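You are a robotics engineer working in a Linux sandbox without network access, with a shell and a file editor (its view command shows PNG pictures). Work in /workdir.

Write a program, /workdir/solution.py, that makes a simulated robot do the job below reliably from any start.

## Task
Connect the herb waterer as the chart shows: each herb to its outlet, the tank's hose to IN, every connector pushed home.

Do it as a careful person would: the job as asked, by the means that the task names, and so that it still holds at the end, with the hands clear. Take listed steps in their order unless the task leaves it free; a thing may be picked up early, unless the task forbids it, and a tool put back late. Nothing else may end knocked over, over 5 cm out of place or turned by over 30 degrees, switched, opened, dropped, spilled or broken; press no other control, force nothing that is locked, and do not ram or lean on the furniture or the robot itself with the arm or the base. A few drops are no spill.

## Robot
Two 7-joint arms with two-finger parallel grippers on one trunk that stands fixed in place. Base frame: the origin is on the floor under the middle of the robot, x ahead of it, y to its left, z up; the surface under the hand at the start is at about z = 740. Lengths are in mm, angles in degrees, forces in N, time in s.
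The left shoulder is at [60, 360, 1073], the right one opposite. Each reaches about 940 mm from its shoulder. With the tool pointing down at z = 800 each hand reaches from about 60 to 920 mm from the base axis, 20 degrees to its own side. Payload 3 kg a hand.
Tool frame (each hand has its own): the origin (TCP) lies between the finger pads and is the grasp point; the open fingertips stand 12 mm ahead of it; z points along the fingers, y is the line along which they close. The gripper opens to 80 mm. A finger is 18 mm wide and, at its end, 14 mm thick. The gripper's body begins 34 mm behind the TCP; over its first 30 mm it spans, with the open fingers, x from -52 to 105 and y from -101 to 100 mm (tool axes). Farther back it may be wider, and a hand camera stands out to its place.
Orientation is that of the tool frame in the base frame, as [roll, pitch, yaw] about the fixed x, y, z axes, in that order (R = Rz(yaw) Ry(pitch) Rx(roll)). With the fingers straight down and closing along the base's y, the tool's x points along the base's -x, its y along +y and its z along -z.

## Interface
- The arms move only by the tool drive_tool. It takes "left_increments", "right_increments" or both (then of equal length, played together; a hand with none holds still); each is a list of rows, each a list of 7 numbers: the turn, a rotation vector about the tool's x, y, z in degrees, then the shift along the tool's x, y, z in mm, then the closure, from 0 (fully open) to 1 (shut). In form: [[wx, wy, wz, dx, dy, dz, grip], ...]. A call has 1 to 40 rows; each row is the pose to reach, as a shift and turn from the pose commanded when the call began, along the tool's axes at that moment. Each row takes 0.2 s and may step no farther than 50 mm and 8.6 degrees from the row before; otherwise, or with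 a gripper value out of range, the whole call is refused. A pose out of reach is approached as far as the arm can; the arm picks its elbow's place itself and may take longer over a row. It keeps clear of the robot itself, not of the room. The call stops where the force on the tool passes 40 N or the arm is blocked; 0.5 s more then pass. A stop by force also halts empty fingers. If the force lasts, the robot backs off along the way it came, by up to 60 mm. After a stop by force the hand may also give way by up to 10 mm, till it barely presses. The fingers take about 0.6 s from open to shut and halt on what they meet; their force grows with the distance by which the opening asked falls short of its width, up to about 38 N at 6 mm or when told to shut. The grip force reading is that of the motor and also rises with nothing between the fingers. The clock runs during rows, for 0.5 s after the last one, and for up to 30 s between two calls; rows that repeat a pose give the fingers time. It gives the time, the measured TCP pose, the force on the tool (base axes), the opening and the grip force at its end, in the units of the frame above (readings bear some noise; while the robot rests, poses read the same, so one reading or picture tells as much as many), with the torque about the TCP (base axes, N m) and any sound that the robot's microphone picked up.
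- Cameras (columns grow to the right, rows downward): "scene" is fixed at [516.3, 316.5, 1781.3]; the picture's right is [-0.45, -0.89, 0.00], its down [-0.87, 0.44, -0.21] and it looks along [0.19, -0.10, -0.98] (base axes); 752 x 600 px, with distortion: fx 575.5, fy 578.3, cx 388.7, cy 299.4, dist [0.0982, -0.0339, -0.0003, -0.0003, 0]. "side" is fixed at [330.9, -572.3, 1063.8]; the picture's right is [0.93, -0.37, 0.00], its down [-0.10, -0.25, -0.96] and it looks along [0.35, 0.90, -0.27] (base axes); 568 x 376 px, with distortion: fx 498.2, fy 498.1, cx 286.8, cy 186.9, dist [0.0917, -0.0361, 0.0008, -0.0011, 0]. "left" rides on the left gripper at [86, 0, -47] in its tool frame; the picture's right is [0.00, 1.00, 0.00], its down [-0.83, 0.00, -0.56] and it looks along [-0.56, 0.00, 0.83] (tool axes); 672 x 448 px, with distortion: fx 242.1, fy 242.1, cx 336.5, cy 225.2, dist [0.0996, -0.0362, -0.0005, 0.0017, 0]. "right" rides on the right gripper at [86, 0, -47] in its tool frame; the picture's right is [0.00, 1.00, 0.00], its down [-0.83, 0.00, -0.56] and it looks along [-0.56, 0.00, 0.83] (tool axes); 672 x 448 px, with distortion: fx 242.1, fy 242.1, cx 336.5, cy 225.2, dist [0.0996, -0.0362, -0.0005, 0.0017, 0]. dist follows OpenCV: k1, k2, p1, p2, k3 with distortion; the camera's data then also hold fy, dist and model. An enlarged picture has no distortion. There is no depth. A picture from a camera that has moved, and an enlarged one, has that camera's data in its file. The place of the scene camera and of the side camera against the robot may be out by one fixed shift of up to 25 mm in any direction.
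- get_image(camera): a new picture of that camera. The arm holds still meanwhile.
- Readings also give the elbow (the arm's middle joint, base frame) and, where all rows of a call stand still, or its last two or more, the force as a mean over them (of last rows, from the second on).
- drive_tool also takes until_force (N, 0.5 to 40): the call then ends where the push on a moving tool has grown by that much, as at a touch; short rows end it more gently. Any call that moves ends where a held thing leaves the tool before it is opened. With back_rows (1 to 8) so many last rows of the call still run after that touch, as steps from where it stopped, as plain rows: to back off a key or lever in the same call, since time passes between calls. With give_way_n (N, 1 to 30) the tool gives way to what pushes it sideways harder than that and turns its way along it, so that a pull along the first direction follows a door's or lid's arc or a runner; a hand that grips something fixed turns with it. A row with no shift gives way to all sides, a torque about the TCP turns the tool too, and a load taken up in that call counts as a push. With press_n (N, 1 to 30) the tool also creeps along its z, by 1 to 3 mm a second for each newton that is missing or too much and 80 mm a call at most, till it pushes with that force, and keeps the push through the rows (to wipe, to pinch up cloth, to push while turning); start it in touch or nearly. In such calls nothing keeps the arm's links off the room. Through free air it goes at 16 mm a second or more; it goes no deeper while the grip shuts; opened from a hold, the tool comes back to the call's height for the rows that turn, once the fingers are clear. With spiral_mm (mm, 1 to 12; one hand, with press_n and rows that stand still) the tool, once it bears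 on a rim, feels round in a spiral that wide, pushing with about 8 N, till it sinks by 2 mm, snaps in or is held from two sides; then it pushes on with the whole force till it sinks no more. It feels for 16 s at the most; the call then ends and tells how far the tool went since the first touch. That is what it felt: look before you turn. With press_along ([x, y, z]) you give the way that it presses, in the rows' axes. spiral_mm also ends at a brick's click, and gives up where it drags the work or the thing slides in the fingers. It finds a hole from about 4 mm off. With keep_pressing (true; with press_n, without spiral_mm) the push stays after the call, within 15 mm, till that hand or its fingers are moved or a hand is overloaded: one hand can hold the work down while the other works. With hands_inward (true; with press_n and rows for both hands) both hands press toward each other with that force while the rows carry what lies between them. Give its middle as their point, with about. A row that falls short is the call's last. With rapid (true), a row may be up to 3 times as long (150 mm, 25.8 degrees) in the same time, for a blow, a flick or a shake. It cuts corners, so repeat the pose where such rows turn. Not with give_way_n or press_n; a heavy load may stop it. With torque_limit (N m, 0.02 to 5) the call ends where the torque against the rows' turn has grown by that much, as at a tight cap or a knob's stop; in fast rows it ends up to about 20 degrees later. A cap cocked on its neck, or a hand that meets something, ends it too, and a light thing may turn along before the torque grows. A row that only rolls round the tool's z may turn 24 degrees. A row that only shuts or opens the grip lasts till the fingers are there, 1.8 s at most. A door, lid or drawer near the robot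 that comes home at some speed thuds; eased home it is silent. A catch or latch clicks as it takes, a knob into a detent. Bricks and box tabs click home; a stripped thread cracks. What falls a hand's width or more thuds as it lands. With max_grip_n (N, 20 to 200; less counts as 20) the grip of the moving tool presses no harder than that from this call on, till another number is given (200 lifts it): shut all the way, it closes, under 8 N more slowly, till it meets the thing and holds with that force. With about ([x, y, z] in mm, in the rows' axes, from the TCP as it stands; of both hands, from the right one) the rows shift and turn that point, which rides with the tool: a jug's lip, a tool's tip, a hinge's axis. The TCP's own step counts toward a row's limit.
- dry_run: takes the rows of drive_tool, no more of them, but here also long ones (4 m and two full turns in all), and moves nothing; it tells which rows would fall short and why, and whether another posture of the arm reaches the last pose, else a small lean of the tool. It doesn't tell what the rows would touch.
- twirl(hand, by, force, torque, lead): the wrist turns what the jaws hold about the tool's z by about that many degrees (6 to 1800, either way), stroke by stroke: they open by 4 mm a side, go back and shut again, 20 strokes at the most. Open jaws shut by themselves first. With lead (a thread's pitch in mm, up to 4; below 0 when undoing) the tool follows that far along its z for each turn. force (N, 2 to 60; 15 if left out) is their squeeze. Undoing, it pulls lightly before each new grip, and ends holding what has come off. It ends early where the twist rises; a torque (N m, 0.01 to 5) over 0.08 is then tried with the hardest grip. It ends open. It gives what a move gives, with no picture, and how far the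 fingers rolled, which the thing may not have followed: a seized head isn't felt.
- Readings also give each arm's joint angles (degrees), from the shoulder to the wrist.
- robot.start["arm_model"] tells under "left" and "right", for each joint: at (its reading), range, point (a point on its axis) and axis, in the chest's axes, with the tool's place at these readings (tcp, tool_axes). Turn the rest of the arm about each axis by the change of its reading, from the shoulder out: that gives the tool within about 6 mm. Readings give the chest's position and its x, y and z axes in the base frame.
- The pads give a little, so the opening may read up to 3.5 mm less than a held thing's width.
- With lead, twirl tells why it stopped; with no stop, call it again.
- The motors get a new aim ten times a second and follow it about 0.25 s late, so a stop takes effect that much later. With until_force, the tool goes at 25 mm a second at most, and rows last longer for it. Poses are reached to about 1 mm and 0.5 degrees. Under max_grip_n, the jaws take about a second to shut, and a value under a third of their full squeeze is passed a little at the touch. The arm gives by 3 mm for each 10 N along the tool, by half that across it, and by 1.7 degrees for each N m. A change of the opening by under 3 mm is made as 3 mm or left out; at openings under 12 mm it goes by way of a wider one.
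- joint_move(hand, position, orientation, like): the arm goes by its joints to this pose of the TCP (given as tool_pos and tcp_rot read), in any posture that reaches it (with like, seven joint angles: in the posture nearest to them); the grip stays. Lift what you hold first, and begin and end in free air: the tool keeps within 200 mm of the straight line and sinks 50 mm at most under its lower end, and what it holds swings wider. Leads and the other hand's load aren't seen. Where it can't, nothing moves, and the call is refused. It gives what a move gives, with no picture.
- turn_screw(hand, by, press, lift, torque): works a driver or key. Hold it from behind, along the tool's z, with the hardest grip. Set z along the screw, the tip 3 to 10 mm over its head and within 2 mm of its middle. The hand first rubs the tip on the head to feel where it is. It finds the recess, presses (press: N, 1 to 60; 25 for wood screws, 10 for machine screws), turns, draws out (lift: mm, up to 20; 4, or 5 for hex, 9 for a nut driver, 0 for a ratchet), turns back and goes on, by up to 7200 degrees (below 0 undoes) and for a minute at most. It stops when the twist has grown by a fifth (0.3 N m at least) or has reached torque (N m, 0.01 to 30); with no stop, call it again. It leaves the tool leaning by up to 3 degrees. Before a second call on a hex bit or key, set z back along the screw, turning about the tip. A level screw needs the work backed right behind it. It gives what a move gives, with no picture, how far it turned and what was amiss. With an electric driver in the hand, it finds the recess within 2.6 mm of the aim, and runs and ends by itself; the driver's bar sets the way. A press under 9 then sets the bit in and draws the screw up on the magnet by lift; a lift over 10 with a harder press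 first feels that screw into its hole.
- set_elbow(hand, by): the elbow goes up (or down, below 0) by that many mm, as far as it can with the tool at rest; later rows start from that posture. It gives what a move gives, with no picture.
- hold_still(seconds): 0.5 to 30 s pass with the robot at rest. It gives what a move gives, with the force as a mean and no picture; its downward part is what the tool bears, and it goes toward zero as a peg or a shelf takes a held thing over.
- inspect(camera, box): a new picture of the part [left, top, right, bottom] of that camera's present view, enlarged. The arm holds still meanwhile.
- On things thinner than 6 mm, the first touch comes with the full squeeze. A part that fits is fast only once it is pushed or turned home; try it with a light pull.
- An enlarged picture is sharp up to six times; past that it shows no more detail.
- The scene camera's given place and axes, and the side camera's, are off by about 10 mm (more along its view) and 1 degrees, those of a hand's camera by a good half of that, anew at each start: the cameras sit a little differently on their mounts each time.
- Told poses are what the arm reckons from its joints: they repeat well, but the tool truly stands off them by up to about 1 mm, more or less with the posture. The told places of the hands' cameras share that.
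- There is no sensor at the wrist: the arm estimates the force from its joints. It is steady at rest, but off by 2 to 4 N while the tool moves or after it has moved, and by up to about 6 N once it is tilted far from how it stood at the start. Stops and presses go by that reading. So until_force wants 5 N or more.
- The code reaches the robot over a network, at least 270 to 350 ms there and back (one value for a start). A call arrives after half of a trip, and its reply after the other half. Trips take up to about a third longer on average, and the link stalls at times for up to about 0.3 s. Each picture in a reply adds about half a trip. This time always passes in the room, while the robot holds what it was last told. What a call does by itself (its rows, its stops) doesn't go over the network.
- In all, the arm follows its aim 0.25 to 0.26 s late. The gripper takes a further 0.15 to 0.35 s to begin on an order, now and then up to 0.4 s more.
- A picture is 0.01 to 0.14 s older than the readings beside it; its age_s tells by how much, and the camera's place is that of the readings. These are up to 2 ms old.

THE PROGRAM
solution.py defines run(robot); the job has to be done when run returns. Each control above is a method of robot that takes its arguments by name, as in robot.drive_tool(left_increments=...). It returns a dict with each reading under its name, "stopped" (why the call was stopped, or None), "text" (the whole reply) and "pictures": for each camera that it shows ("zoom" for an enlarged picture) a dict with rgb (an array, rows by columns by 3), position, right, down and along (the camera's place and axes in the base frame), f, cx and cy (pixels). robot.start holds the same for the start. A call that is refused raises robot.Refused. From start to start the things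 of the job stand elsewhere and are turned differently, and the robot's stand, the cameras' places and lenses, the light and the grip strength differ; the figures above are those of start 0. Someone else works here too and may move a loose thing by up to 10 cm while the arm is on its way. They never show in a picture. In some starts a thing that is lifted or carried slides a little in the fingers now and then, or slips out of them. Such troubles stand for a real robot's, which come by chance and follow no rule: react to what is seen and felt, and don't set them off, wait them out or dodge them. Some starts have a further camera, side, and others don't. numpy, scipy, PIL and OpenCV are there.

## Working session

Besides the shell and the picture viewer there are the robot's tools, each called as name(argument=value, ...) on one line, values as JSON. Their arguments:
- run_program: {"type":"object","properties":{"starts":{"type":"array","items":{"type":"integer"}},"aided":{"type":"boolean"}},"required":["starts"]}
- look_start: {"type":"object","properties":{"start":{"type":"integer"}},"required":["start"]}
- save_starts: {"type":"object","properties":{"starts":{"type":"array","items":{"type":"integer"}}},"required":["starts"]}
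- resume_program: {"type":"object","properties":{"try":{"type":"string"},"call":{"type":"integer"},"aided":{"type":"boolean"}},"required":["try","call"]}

Start 0 reads:
clock: 0.0
left_tool_pos: [477.6, 447.6, 1033.3]
left_tcp_rot: [180.0, 0.0, 180.0]
left_force: [0.0, 0.0, 0.0]
left_moment: [0.0, 0.0, 0.0]
left_opening: 80.0
left_finger_force: 0.1
left_joint angles: [-14.1, -18.3, 2.2, 144.2, 0.9, 54.0, -12.5]
left_elbow: [40.9, 351.8, 1398.9]
right_tool_pos: [640.3, -28.9, 1075.2]
right_tcp_rot: [-180.0, 0.1, 180.0]
right_force: [0.0, 0.0, 0.0]
right_moment: [0.0, 0.0, 0.0]
right_opening: 80.0
right_finger_force: 0.0
right_joint angles: [26.4, 21.2, 4.0, 89.2, -1.6, 69.6, 30.6]
right_elbow: [228.1, -270.0, 1338.1]
chest position: [-0.1, -0.0, 1073.0]
chest axes: [[1.0, 0.0, 0.0], [0.0, 1.0, 0.0], [0.0, 0.0, 1.0]]
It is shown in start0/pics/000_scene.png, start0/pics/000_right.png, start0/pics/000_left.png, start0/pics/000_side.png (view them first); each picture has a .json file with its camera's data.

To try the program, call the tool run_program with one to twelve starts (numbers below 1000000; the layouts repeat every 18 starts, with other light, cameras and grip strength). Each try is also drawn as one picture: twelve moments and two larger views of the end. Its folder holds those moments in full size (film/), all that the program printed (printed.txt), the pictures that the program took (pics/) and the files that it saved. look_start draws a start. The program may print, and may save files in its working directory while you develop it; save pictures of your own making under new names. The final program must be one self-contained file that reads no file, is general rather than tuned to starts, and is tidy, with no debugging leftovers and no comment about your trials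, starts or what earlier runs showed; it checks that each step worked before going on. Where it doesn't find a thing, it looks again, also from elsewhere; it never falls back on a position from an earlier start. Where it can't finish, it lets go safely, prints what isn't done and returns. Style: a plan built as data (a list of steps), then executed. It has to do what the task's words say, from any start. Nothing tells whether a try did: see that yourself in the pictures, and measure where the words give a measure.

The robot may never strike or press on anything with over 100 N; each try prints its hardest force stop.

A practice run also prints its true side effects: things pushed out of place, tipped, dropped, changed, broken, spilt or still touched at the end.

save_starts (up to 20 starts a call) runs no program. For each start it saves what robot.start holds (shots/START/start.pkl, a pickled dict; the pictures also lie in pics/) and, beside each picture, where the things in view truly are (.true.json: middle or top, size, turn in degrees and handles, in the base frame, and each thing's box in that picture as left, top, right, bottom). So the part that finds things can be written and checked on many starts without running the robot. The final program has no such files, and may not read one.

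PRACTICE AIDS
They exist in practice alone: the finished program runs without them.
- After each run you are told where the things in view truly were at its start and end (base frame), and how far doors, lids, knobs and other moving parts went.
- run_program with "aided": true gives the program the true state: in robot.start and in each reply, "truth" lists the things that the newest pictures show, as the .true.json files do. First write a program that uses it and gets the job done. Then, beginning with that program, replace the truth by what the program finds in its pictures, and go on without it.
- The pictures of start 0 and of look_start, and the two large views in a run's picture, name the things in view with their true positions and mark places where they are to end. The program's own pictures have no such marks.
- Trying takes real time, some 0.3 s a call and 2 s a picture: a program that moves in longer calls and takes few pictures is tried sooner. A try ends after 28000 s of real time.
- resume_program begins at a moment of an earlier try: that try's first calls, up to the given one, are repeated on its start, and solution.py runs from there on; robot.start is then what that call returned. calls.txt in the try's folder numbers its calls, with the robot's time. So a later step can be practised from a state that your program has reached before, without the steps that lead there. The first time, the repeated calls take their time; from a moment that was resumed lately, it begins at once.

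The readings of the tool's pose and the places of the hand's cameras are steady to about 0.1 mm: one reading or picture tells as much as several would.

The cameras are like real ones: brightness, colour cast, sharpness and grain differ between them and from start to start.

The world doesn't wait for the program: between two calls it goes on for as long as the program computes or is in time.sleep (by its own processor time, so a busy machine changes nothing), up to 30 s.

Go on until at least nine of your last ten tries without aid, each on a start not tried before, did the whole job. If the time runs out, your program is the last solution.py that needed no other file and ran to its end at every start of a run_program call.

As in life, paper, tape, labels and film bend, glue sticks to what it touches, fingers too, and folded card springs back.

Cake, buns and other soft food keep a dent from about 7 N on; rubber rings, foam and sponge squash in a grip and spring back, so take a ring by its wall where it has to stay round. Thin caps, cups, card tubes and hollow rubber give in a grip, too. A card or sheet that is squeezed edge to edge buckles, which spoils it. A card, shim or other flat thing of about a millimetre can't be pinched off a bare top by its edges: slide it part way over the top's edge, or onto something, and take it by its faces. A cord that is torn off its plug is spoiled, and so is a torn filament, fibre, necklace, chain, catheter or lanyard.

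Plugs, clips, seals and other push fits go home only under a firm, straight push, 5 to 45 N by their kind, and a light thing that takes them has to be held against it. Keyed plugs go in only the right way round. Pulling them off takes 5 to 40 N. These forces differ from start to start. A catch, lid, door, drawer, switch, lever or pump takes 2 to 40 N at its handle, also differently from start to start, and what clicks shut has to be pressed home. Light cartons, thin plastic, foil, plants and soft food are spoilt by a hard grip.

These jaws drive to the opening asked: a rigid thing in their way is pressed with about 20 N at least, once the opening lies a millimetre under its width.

```bash
cd /workdir; ls -laR . | head -60; cat start0/pics/*.json; nproc; free -g; python3 -V; pip list 2>/dev/null
```

```text
.:
total 16
drwxr-xr-x  4 agent agent 4096 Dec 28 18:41 .
drwxr-xr-x 22 root  root  4096 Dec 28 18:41 ..
drwxr-xr-x  2 agent agent 4096 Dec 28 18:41 pics
drwxr-xr-x  3 agent agent 4096 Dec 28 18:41 start0

./pics:
total 8
drwxr-xr-x 2 agent agent 4096 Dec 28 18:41 .
drwxr-xr-x 4 agent agent 4096 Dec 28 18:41 ..

./start0:
total 12
drwxr-xr-x 3 agent agent 4096 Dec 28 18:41 .
drwxr-xr-x 4 agent agent 4096 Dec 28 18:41 ..
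drwxr-xr-x 2 agent agent 4096 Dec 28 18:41 pics

./start0/pics:
total 1792
drwxr-xr-x 2 agent agent   4096 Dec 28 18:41 .
drwxr-xr-x 3 agent agent   4096 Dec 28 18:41 ..
-rw-r--r-- 1 agent agent    273 Jan  1  1970 000_left.json
-rw-r--r-- 1 agent agent 424501 Jan  1  1970 000_left.png
-rw-r--r-- 1 agent agent    269 Jan  1  1970 000_right.json
-rw-r--r-- 1 agent agent 390137 Jan  1  1970 000_right.png
-rw-r--r-- 1 agent agent    277 Jan  1  1970 000_scene.json
-rw-r--r-- 1 agent agent 653751 Jan  1  1970 000_scene.png
-rw-r--r-- 1 agent agent    275 Jan  1  1970 000_side.json
-rw-r--r-- 1 agent agent 335074 Jan  1  1970 000_side.png
{"position": [391.1, 446.7, 1080.7], "right": [-0.0005, 1.0, 0.0012], "down": [0.8265, -0.0004, 0.5629], "along": [0.5629, 0.0012, -0.8266], "f": 242.1, "cx": 336.5, "cy": 225.2, "fy": 242.1, "dist": [0.0996, -0.0362, -0.0005, 0.0017, 0], "model": "radial", "age_s": 0.037}{"position": [553.0, -29.2, 1122.2], "right": [-0.0011, 1.0, 0.0017], "down": [0.8254, -0.0, 0.5646], "along": [0.5646, 0.002, -0.8254], "f": 242.1, "cx": 336.5, "cy": 225.2, "fy": 242.1, "dist": [0.0996, -0.0362, -0.0005, 0.0017, 0], "model": "radial", "age_s": 0.019}{"position": [516.3, 316.5, 1781.3], "right": [-0.4547, -0.8906, 0.0], "down": [-0.8709, 0.4447, -0.2094], "along": [0.1865, -0.0952, -0.9778], "f": 575.5, "cx": 388.7, "cy": 299.4, "fy": 578.3, "dist": [0.0982, -0.0339, -0.0003, -0.0003, 0], "model": "radial", "age_s": 0.115}{"position": [330.9, -572.3, 1063.8], "right": [0.9309, -0.3653, 0.0], "down": [-0.0984, -0.2509, -0.963], "along": [0.3518, 0.8965, -0.2695], "f": 498.2, "cx": 286.8, "cy": 186.9, "fy": 498.1, "dist": [0.0917, -0.0361, 0.0008, -0.0011, 0], "model": "radial", "age_s": 0.092}2
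               total        used        free      shared  buff/cache   available
Mem:               3           0           3           0           0           3
Swap:              0           0           0
Python 3.13.15
```

View /workdir/start0/pics/000_scene.png

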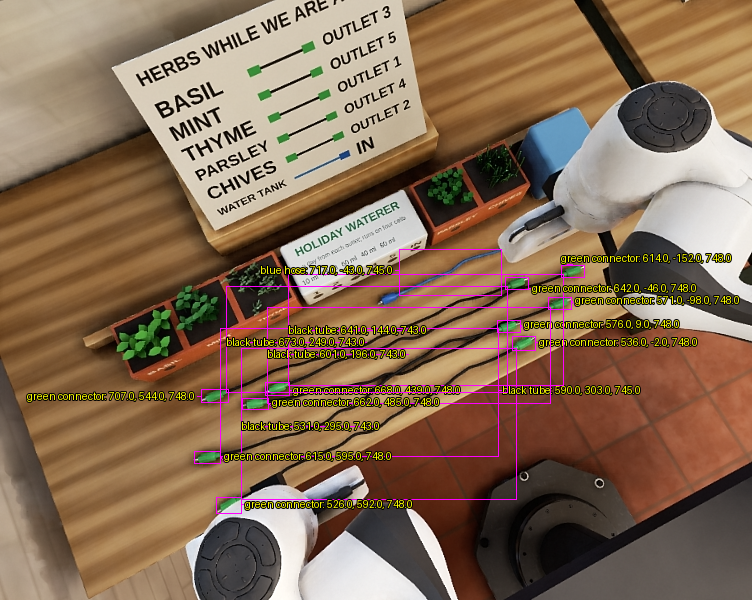

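View /workdir/start0/pics/000_right.png

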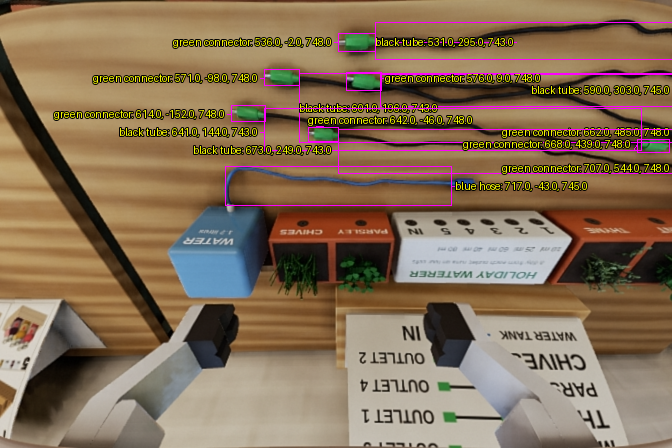

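View /workdir/start0/pics/000_left.png

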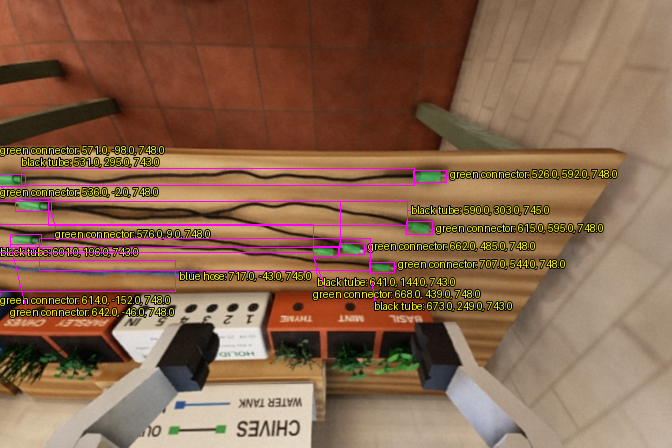

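View /workdir/start0/pics/000_side.png

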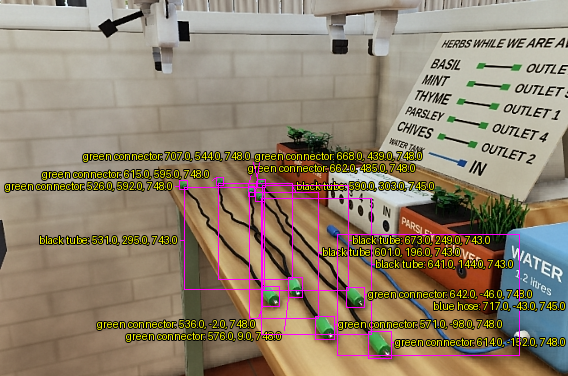

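save_starts(starts=[0,1,2,3,4,5,6,7,8,9,10,11,12,13,14,15,16,17])

```text
shots/0: start.pkl, pics/000_scene.true.json, pics/000_right.true.json, pics/000_left.true.json, pics/000_side.true.json
shots/1: start.pkl, pics/000_scene.true.json, pics/000_right.true.json, pics/000_left.true.json, pics/000_side.true.json
shots/2: start.pkl, pics/000_scene.true.json, pics/000_right.true.json, pics/000_left.true.json, pics/000_side.true.json
shots/3: start.pkl, pics/000_scene.true.json, pics/000_right.true.json, pics/000_left.true.json, pics/000_side.true.json
shots/4: start.pkl, pics/000_scene.true.json, pics/000_right.true.json, pics/000_left.true.json, pics/000_side.true.json
shots/5: start.pkl, pics/000_scene.true.json, pics/000_right.true.json, pics/000_left.true.json, pics/000_side.true.json
shots/6: start.pkl, pics/000_scene.true.json, pics/000_right.true.json, pics/000_left.true.json, pics/000_side.true.json
shots/7: start.pkl, pics/000_scene.true.json, pics/000_right.true.json, pics/000_left.true.json, pics/000_side.true.json
shots/8: start.pkl, pics/000_scene.true.json, pics/000_right.true.json, pics/000_left.true.json, pics/000_side.true.json
shots/9: start.pkl, pics/000_scene.true.json, pics/000_right.true.json, pics/000_left.true.json, pics/000_side.true.json
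shots/10: start.pkl, pics/000_scene.true.json, pics/000_right.true.json, pics/000_left.true.json, pics/000_side.true.json
shots/11: start.pkl, pics/000_scene.true.json, pics/000_right.true.json, pics/000_left.true.json, pics/000_side.true.json
shots/12: start.pkl, pics/000_scene.true.json, pics/000_right.true.json, pics/000_left.true.json, pics/000_side.true.json
shots/13: start.pkl, pics/000_scene.true.json, pics/000_right.true.json, pics/000_left.true.json, pics/000_side.true.json
shots/14: start.pkl, pics/000_scene.true.json, pics/000_right.true.json, pics/000_left.true.json, pics/000_side.true.json
shots/15: start.pkl, pics/000_scene.true.json, pics/000_right.true.json, pics/000_left.true.json, pics/000_side.true.json
shots/16: start.pkl, pics/000_scene.true.json, pics/000_right.true.json, pics/000_left.true.json, pics/000_side.true.json
shots/17: start.pkl, pics/000_scene.true.json, pics/000_right.true.json, pics/000_left.true.json, pics/000_side.true.json
```

```bash
cd /workdir; ls -R shots/0 shots/1 shots/2| head -60; cat shots/0/pics/000_scene.true.json; echo; python3 -c "
import pickle
d=pickle.load(open('shots/0/start.pkl','rb'))
for k,v in d.items():
    if k=='pictures':
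        for c,p in v.items(): print(c,{a:(b.shape if hasattr(b,'shape') and b.ndim>1 else b) for a,b in p.items()})
    else: print(k,repr(v))
"
```

```text
shots/0:
pics
start.pkl

shots/0/pics:
000_left.json
000_left.png
000_left.true.json
000_right.json
000_right.png
000_right.true.json
000_scene.json
000_scene.png
000_scene.true.json
000_side.json
000_side.png
000_side.true.json

shots/1:
pics
start.pkl

shots/1/pics:
000_left.json
000_left.png
000_left.true.json
000_right.json
000_right.png
000_right.true.json
000_scene.json
000_scene.png
000_scene.true.json
000_side.json
000_side.png
000_side.true.json

shots/2:
pics
start.pkl

shots/2/pics:
000_left.json
000_left.png
000_left.true.json
000_right.json
000_right.png
000_right.true.json
000_scene.json
000_scene.png
000_scene.true.json
000_side.json
000_side.png
000_side.true.json
{"time_s": 0.0, "things": [{"name": "black tube", "centre": [531.0, 295.0, 743.0], "corners": [[536.0, 19.0, 748.0], [526.0, 571.0, 748.0], [526.0, 571.0, 748.0], [536.0, 19.0, 748.0]], "top_z": 748.0, "box": [241, 348, 516, 499]}, {"name": "green connector", "centre": [526.0, 592.0, 748.0], "size": [15.0, 15.0, 46.0], "yaw": 169.0, "tilt": 90, "foot_top_z": [740.0, 755.0], "box": [216, 497, 241, 513]}, {"name": "green connector", "centre": [536.0, -2.0, 748.0], "size": [15.0, 15.0, 46.0], "yaw": 177.0, "tilt": 90, "foot_top_z": [740.0, 755.0], "box": [512, 336, 535, 350]}, {"name": "black tube", "centre": [590.0, 303.0, 745.0], "corners": [[580.0, 30.0, 749.0], [610.0, 575.0, 748.0], [610.0, 575.0, 748.0], [580.0, 30.0, 749.0]], "top_z": 749.0, "box": [220, 328, 498, 456]}, {"name": "green connector", "centre": [615.0, 595.0, 748.0], "size": [15.0, 15.0, 46.0], "yaw": -1.0, "tilt": 90, "foot_top_z": [740.0, 755.0], "box": [194, 451, 220, 463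]}, {"name": "green connector", "centre": [576.0, 9.0, 748.0], "size": [15.0, 15.0, 46.0], "yaw": -158.0, "tilt": 88, "foot_top_z": [739.0, 757.0], "box": [497, 320, 520, 332]}, {"name": "black tube", "centre": [601.0, 196.0, 743.0], "corners": [[655.0, 466.0, 748.0], [655.0, 466.0, 748.0], [573.0, -78.0, 748.0], [573.0, -78.0, 748.0]], "top_z": 748.0, "box": [267, 307, 550, 403]}, {"name": "green connector", "centre": [662.0, 485.0, 748.0], "size": [15.0, 15.0, 46.0], "yaw": 122.0, "tilt": 90, "foot_top_z": [740.0, 755.0], "box": [242, 398, 268, 409]}, {"name": "green connector", "centre": [571.0, -98.0, 748.0], "size": [15.0, 15.0, 46.0], "yaw": 154.0, "tilt": 90, "foot_top_z": [740.0, 755.0], "box": [548, 297, 571, 309]}, {"name": "black tube", "centre": [641.0, 144.0, 743.0], "corners": [[666.0, 419.0, 748.0], [666.0, 419.0, 748.0], [616.0, -131.0, 748.0], [616.0, -131.0, 748.0]], "top_z": 748.0, "box": [288, 274, 563, 385]}, {"name": "green connector", "centre": [668.0, 439.0, 748.0], "size": [15.0, 15.0, 46.0], "yaw": 160.0, "tilt": 90, "foot_top_z": [740.0, 755.0], "box": [265, 382, 289, 395]}, {"name": "green connector", "centre": [614.0, -152.0, 748.0], "size": [15.0, 15.0, 46.0], "yaw": 170.0, "tilt": 90, "foot_top_z": [740.0, 755.0], "box": [561, 265, 584, 277]}, {"name": "black tube", "centre": [673.0, 249.0, 743.0], "corners": [[704.0, 523.0, 748.0], [704.0, 523.0, 748.0], [644.0, -26.0, 748.0], [644.0, -26.0, 748.0]], "top_z": 748.0, "box": [226, 286, 507, 392]}, {"name": "green connector", "centre": [707.0, 544.0, 748.0], "size": [15.0, 15.0, 46.0], "yaw": 153.0, "tilt": 90, "foot_top_z": [740.0, 755.0], "box": [201, 389, 228, 402]}, {"name": "green connector", "centre": [642.0, -46.0, 748.0], "size": [15.0, 15.0, 46.0], "yaw": 163.0, "tilt": 90, "foot_top_z":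 [740.0, 755.0], "box": [505, 277, 528, 289]}, {"name": "blue hose", "centre": [717.0, -43.0, 745.0], "corners": [[754.0, -209.0, 760.0], [723.0, 164.0, 748.0], [723.0, 164.0, 748.0], [704.0, -199.0, 747.0]], "top_z": 760.0, "box": [399, 249, 501, 295]}]}
stopped None
text 'clock: 0.0\nleft_tool_pos: [477.6, 447.6, 1033.3]\nleft_tcp_rot: [180.0, 0.0, 180.0]\nleft_force: [0.0, 0.0, 0.0]\nleft_moment: [0.0, 0.0, 0.0]\nleft_opening: 80.0\nleft_finger_force: 0.1\nleft_joint angles: [-14.1, -18.3, 2.2, 144.2, 0.9, 54.0, -12.5]\nleft_elbow: [40.9, 351.8, 1398.9]\nright_tool_pos: [640.3, -28.9, 1075.2]\nright_tcp_rot: [-180.0, 0.1, 180.0]\nright_force: [0.0, 0.0, 0.0]\nright_moment: [0.0, 0.0, 0.0]\nright_opening: 80.0\nright_finger_force: 0.0\nright_joint angles: [26.4, 21.2, 4.0, 89.2, -1.6, 69.6, 30.6]\nright_elbow: [228.1, -270.0, 1338.1]\nchest position: [-0.1, -0.0, 1073.0]\nchest axes: [[1.0, 0.0, 0.0], [0.0, 1.0, 0.0], [0.0, 0.0, 1.0]]'
clock 0.0
left_tool_pos [477.6, 447.6, 1033.3]
left_tcp_rot [180.0, 0.0, 180.0]
left_force [0.0, 0.0, 0.0]
left_moment [0.0, 0.0, 0.0]
left_opening 80.0
left_finger_force 0.1
left_joint angles [-14.1, -18.3, 2.2, 144.2, 0.9, 54.0, -12.5]
left_elbow [40.9, 351.8, 1398.9]
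right_tool_pos [640.3, -28.9, 1075.2]
right_tcp_rot [-180.0, 0.1, 180.0]
right_force [0.0, 0.0, 0.0]
right_moment [0.0, 0.0, 0.0]
right_opening 80.0
right_finger_force 0.0
right_joint angles [26.4, 21.2, 4.0, 89.2, -1.6, 69.6, 30.6]
right_elbow [228.1, -270.0, 1338.1]
chest position [-0.1, -0.0, 1073.0]
chest axes [[1.0, 0.0, 0.0], [0.0, 1.0, 0.0], [0.0, 0.0, 1.0]]
scene {'position': array([ 516.3,  316.5, 1781.3]), 'right': array([-0.4547, -0.8906,  0.    ]), 'down': array([-0.8709,  0.4447, -0.2094]), 'along': array([ 0.1865, -0.0952, -0.9778]), 'f': 575.5, 'cx': 388.7, 'cy': 299.4, 'fy': 578.3, 'dist': array([ 0.0982, -0.0339, -0.0003, -0.0003,  0.    ]), 'model': 'radial', 'age_s': 0.115, 'rgb': (600, 752, 3)}
right {'position': array([ 553. ,  -29.2, 1122.2]), 'right': array([-0.0011,  1.    ,  0.0017]), 'down': array([ 0.8254, -0.    ,  0.5646]), 'along': array([ 0.5646,  0.002 , -0.8254]), 'f': 242.1, 'cx': 336.5, 'cy': 225.2, 'fy': 242.1, 'dist': array([ 0.0996, -0.0362, -0.0005,  0.0017,  0.    ]), 'model': 'radial', 'age_s': 0.019, 'rgb': (448, 672, 3)}
left {'position': array([ 391.1,  446.7, 1080.7]), 'right': array([-5.0e-04,  1.0e+00,  1.2e-03]), 'down': array([ 8.265e-01, -4.000e-04,  5.629e-01]), 'along': array([ 0.5629,  0.0012, -0.8266]), 'f': 242.1, 'cx': 336.5, 'cy': 225.2, 'fy': 242.1, 'dist': array([ 0.0996, -0.0362, -0.0005,  0.0017,  0.    ]), 'model': 'radial', 'age_s': 0.037, 'rgb': (448, 672, 3)}
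side {'position': array([ 330.9, -572.3, 1063.8]), 'right': array([ 0.9309, -0.3653,  0.    ]), 'down': array([-0.0984, -0.2509, -0.963 ]), 'along': array([ 0.3518,  0.8965, -0.2695]), 'f': 498.2, 'cx': 286.8, 'cy': 186.9, 'fy': 498.1, 'dist': array([ 0.0917, -0.0361,  0.0008, -0.0011,  0.    ]), 'model': 'radial', 'age_s': 0.092, 'rgb': (376, 568, 3)}
arm_model {'left': {'at': [-14.11, -18.28, 2.2, 144.22, 0.87, 54.02, -12.54], 'range': [[-164.0, 164.0], [-99.0, 99.0], [-164.0, 164.0], [6.0, 174.0], [-164.0, 164.0], [-33.0, 179.0], [-209.0, 119.0]], 'point': [[60.0, 360.0, 0.0], [60.0, 360.0, 0.0], [-36.1, 335.8, 300.1], [40.6, 351.8, 325.9], [391.6, 428.6, 167.3], [391.6, 428.6, 167.3], [477.5, 447.6, 60.3]], 'axis': [[0.0, 0.0, -1.0], [-0.2439, 0.9698, 0.0], [0.3042, 0.0765, -0.9495], [-0.2083, 0.978, 0.0121], [-0.7903, -0.1756, 0.587], [-0.217, 0.9762, -0.0002], [-0.0007, 0.0001, 1.0]], 'slides': [False, False, False, False, False, False, False], 'tcp': [477.6, 447.6, -39.7], 'tool_axes': [[-1.0, 0.0, -0.0007], [0.0, 1.0, -0.0001], [0.0007, -0.0001, -1.0]]}, 'right': {'at': [26.39, 21.17, 3.99, 89.18, -1.59, 69.58, 30.61], 'range': [[-164.0, 164.0], [-99.0, 99.0], [-164.0, 164.0], [6.0, 174.0], [-164.0, 164.0], [-33.0, 179.0], [-209.0, 119.0]], 'point': [[60.0, -360.0, 0.0], [60.0, -360.0, 0.0], [162.2, -309.3, 294.7], [228.4, -270.0, 265.0], [564.0, -73.8, 209.1], [564.0, -73.8, 209.1], [640.0, -28.9, 102.3]], 'axis': [[0.0, 0.0, 1.0], [-0.4444, 0.8958, 0.0], [0.3235, 0.1605, 0.9325], [-0.5015, 0.8648, 0.0251], [0.807, 0.478, -0.3469], [-0.51, 0.8602, -0.0009], [0.0024, 0.0003, -1.0]], 'slides': [False, False, False, False, False, False, False], 'tcp': [640.2, -28.9, 2.3], 'tool_axes': [[-1.0, -0.0008, -0.0024], [-0.0008, 1.0, 0.0003], [0.0024, 0.0003, -1.0]]}}
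```

```bash
cd /workdir; mkdir -p tmp; cat > mont.py <<'E'
import pickle,cv2,numpy as np,sys
def load(s): return pickle.load(open(f'shots/{s}/start.pkl','rb'))
def mont(ims,cols,w=None):
    H=max(i.shape[0] for i in ims);W=max(i.shape[1] for i in ims)
    rows=(len(ims)+cols-1)//cols
    o=np.zeros((rows*H,cols*W,3),np.uint8)
    for k,i in enumerate(ims):
        if i.ndim==2:i=np.dstack([i]*3)
        o[k//cols*H:k//cols*H+i.shape[0],k%cols*W:k%cols*W+i.shape[1]]=i
    return o
def save(n,im): cv2.imwrite(n,np.ascontiguousarray(im[...,::-1]) if im.ndim==3 else im)
if __name__=='__main__':
    for g in range(3):
        ims=[]
        for s in range(g*6,g*6+6):
            im=load(s)['pictures']['scene']['rgb'].copy();cv2.putText(im,str(s),(10,30),0,1,(255,0,0),2);ims.append(im)
        save(f'tmp/scene{g}.png',mont(ims,3))
    for s in range(18):
        d=load(s);print(s,d['left_tool_pos'],d['right_tool_pos'],d['left_tcp_rot'],d['right_tcp_rot'],d['chest position'],list(d['pictures']),d['pictures']['scene']['position'],d['pictures']['scene']['rgb'].shape,d['pictures']['scene']['f'],d['pictures']['left']['rgb'].shape,d['pictures']['left']['f'])
E
python3 mont.py
```

```text
0 [477.6, 447.6, 1033.3] [640.3, -28.9, 1075.2] [180.0, 0.0, 180.0] [-180.0, 0.1, 180.0] [-0.1, -0.0, 1073.0] ['scene', 'right', 'left', 'side'] [ 516.3  316.5 1781.3] (600, 752, 3) 575.5 (448, 672, 3) 242.1
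1 [501.5, 266.3, 1015.3] [616.0, -102.1, 1048.3] [-180.0, 0.0, 179.9] [180.0, 0.0, 179.9] [-0.0, -0.1, 1072.9] ['scene', 'right', 'left', 'side'] [ 420.2  274.5 1816.2] (600, 752, 3) 574.9 (448, 672, 3) 242.1
2 [402.2, 349.1, 1108.6] [408.1, -44.1, 1106.4] [-180.0, -0.1, -179.9] [-180.0, 0.0, -180.0] [0.1, -0.1, 1073.0] ['scene', 'right', 'left', 'side'] [ 464.8  292.5 1784.7] (600, 752, 3) 625.2 (448, 672, 3) 242.1
3 [639.4, 278.5, 1058.4] [554.9, -202.7, 1101.8] [180.0, -0.1, -180.0] [-180.0, 0.0, 179.9] [0.1, 0.0, 1072.9] ['scene', 'right', 'left', 'side'] [ 207.8    5.3 1736.8] (600, 752, 3) 596.2 (448, 672, 3) 242.1
4 [557.9, 359.1, 1094.4] [642.0, -112.5, 1045.5] [-180.0, 0.0, 179.9] [-180.0, 0.0, 180.0] [0.1, -0.1, 1073.2] ['scene', 'right', 'left', 'side'] [ 646.9  166.6 1753.8] (600, 752, 3) 678.2 (448, 672, 3) 242.1
5 [582.2, 275.3, 1111.4] [587.9, -213.0, 1084.0] [180.0, 0.0, -180.0] [180.0, 0.0, 180.0] [-0.0, 0.1, 1072.9] ['scene', 'right', 'left', 'side'] [ 206.7  -13.1 1717.3] (600, 752, 3) 597.1 (448, 672, 3) 242.1
6 [482.9, 476.9, 1115.5] [483.1, -47.6, 1039.7] [180.0, 0.0, 180.0] [180.0, 0.1, 180.0] [0.0, -0.1, 1073.2] ['scene', 'right', 'left', 'side'] [ 477.5  124.8 1758.6] (600, 752, 3) 603.4 (448, 672, 3) 242.1
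7 [480.2, 277.2, 1019.1] [641.3, -229.0, 1044.2] [-180.0, -0.1, 180.0] [-180.0, 0.0, 180.0] [-0.1, 0.1, 1073.0] ['scene', 'right', 'left', 'side'] [ 386.7  269.3 1759.8] (600, 752, 3) 590.3 (448, 672, 3) 242.1
8 [504.8, 352.4, 1117.4] [656.5, -34.4, 1064.1] [180.0, 0.0, 179.9] [-180.0, 0.0, 180.0] [0.1, 0.1, 1073.0] ['scene', 'right', 'left', 'side'] [ 374.9  617.9 2066.6] (600, 752, 3) 800.4 (448, 672, 3) 242.1
9 [578.9, 218.3, 1058.7] [495.4, -173.9, 1071.9] [180.0, 0.0, -180.0] [-180.0, 0.0, -180.0] [0.1, 0.3, 1073.1] ['scene', 'right', 'left', 'side'] [  76.6   42.  1747.1] (600, 752, 3) 624.8 (448, 672, 3) 242.1
10 [477.4, 362.3, 1068.4] [557.3, -118.3, 1035.9] [-180.0, 0.0, -180.0] [180.0, 0.0, -180.0] [0.1, 0.1, 1073.0] ['scene', 'right', 'left', 'side'] [ 453.2  396.7 1789.6] (600, 752, 3) 565.6 (448, 672, 3) 242.1
11 [463.0, 246.5, 1018.5] [670.9, -194.2, 1016.9] [180.0, 0.1, 180.0] [180.0, 0.0, 180.0] [-0.1, 0.2, 1073.0] ['scene', 'right', 'left', 'side'] [ 488.   141.3 1796.5] (600, 752, 3) 569.4 (448, 672, 3) 242.1
12 [654.2, 219.3, 1074.9] [540.4, -294.9, 1086.4] [180.0, 0.0, -180.0] [180.0, 0.0, 179.9] [-0.0, -0.1, 1072.9] ['scene', 'right', 'left', 'side'] [ 517.1 -153.1 1777.4] (600, 752, 3) 620.9 (448, 672, 3) 242.1
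13 [476.4, 363.9, 1072.6] [480.1, -72.1, 1046.0] [180.0, 0.0, 180.0] [180.0, 0.0, -180.0] [0.0, 0.0, 1073.1] ['scene', 'right', 'left', 'side'] [ 453.5  329.3 1780.2] (600, 752, 3) 570.0 (448, 672, 3) 242.1
14 [560.3, 336.5, 1072.5] [570.5, -225.5, 1035.5] [180.0, 0.0, -180.0] [-180.0, 0.0, -180.0] [0.0, 0.0, 1073.1] ['scene', 'right', 'left', 'side'] [ 171.8  -15.1 1797.4] (600, 752, 3) 620.9 (448, 672, 3) 242.1
15 [553.8, 383.1, 1095.0] [558.6, -122.6, 1118.1] [-180.0, 0.0, 179.8] [180.0, 0.0, 180.0] [0.1, 0.2, 1073.0] ['scene', 'right', 'left', 'side'] [ 570.   -42.7 1737.7] (600, 752, 3) 676.7 (448, 672, 3) 242.1
16 [456.3, 294.5, 1048.0] [587.9, -170.6, 1116.6] [179.9, 0.0, -179.9] [-180.0, 0.0, 180.0] [-0.1, -0.0, 1072.9] ['scene', 'right', 'left', 'side'] [ 131.7  238.3 2139.8] (600, 752, 3) 800.4 (448, 672, 3) 242.1
17 [517.1, 470.4, 1082.5] [407.6, -47.1, 1077.8] [180.0, 0.0, -180.0] [-180.0, 0.0, -180.0] [-0.0, -0.1, 1073.0] ['scene', 'right', 'left', 'side'] [ 189.1  129.7 1726.1] (600, 752, 3) 600.1 (448, 672, 3) 242.1
```

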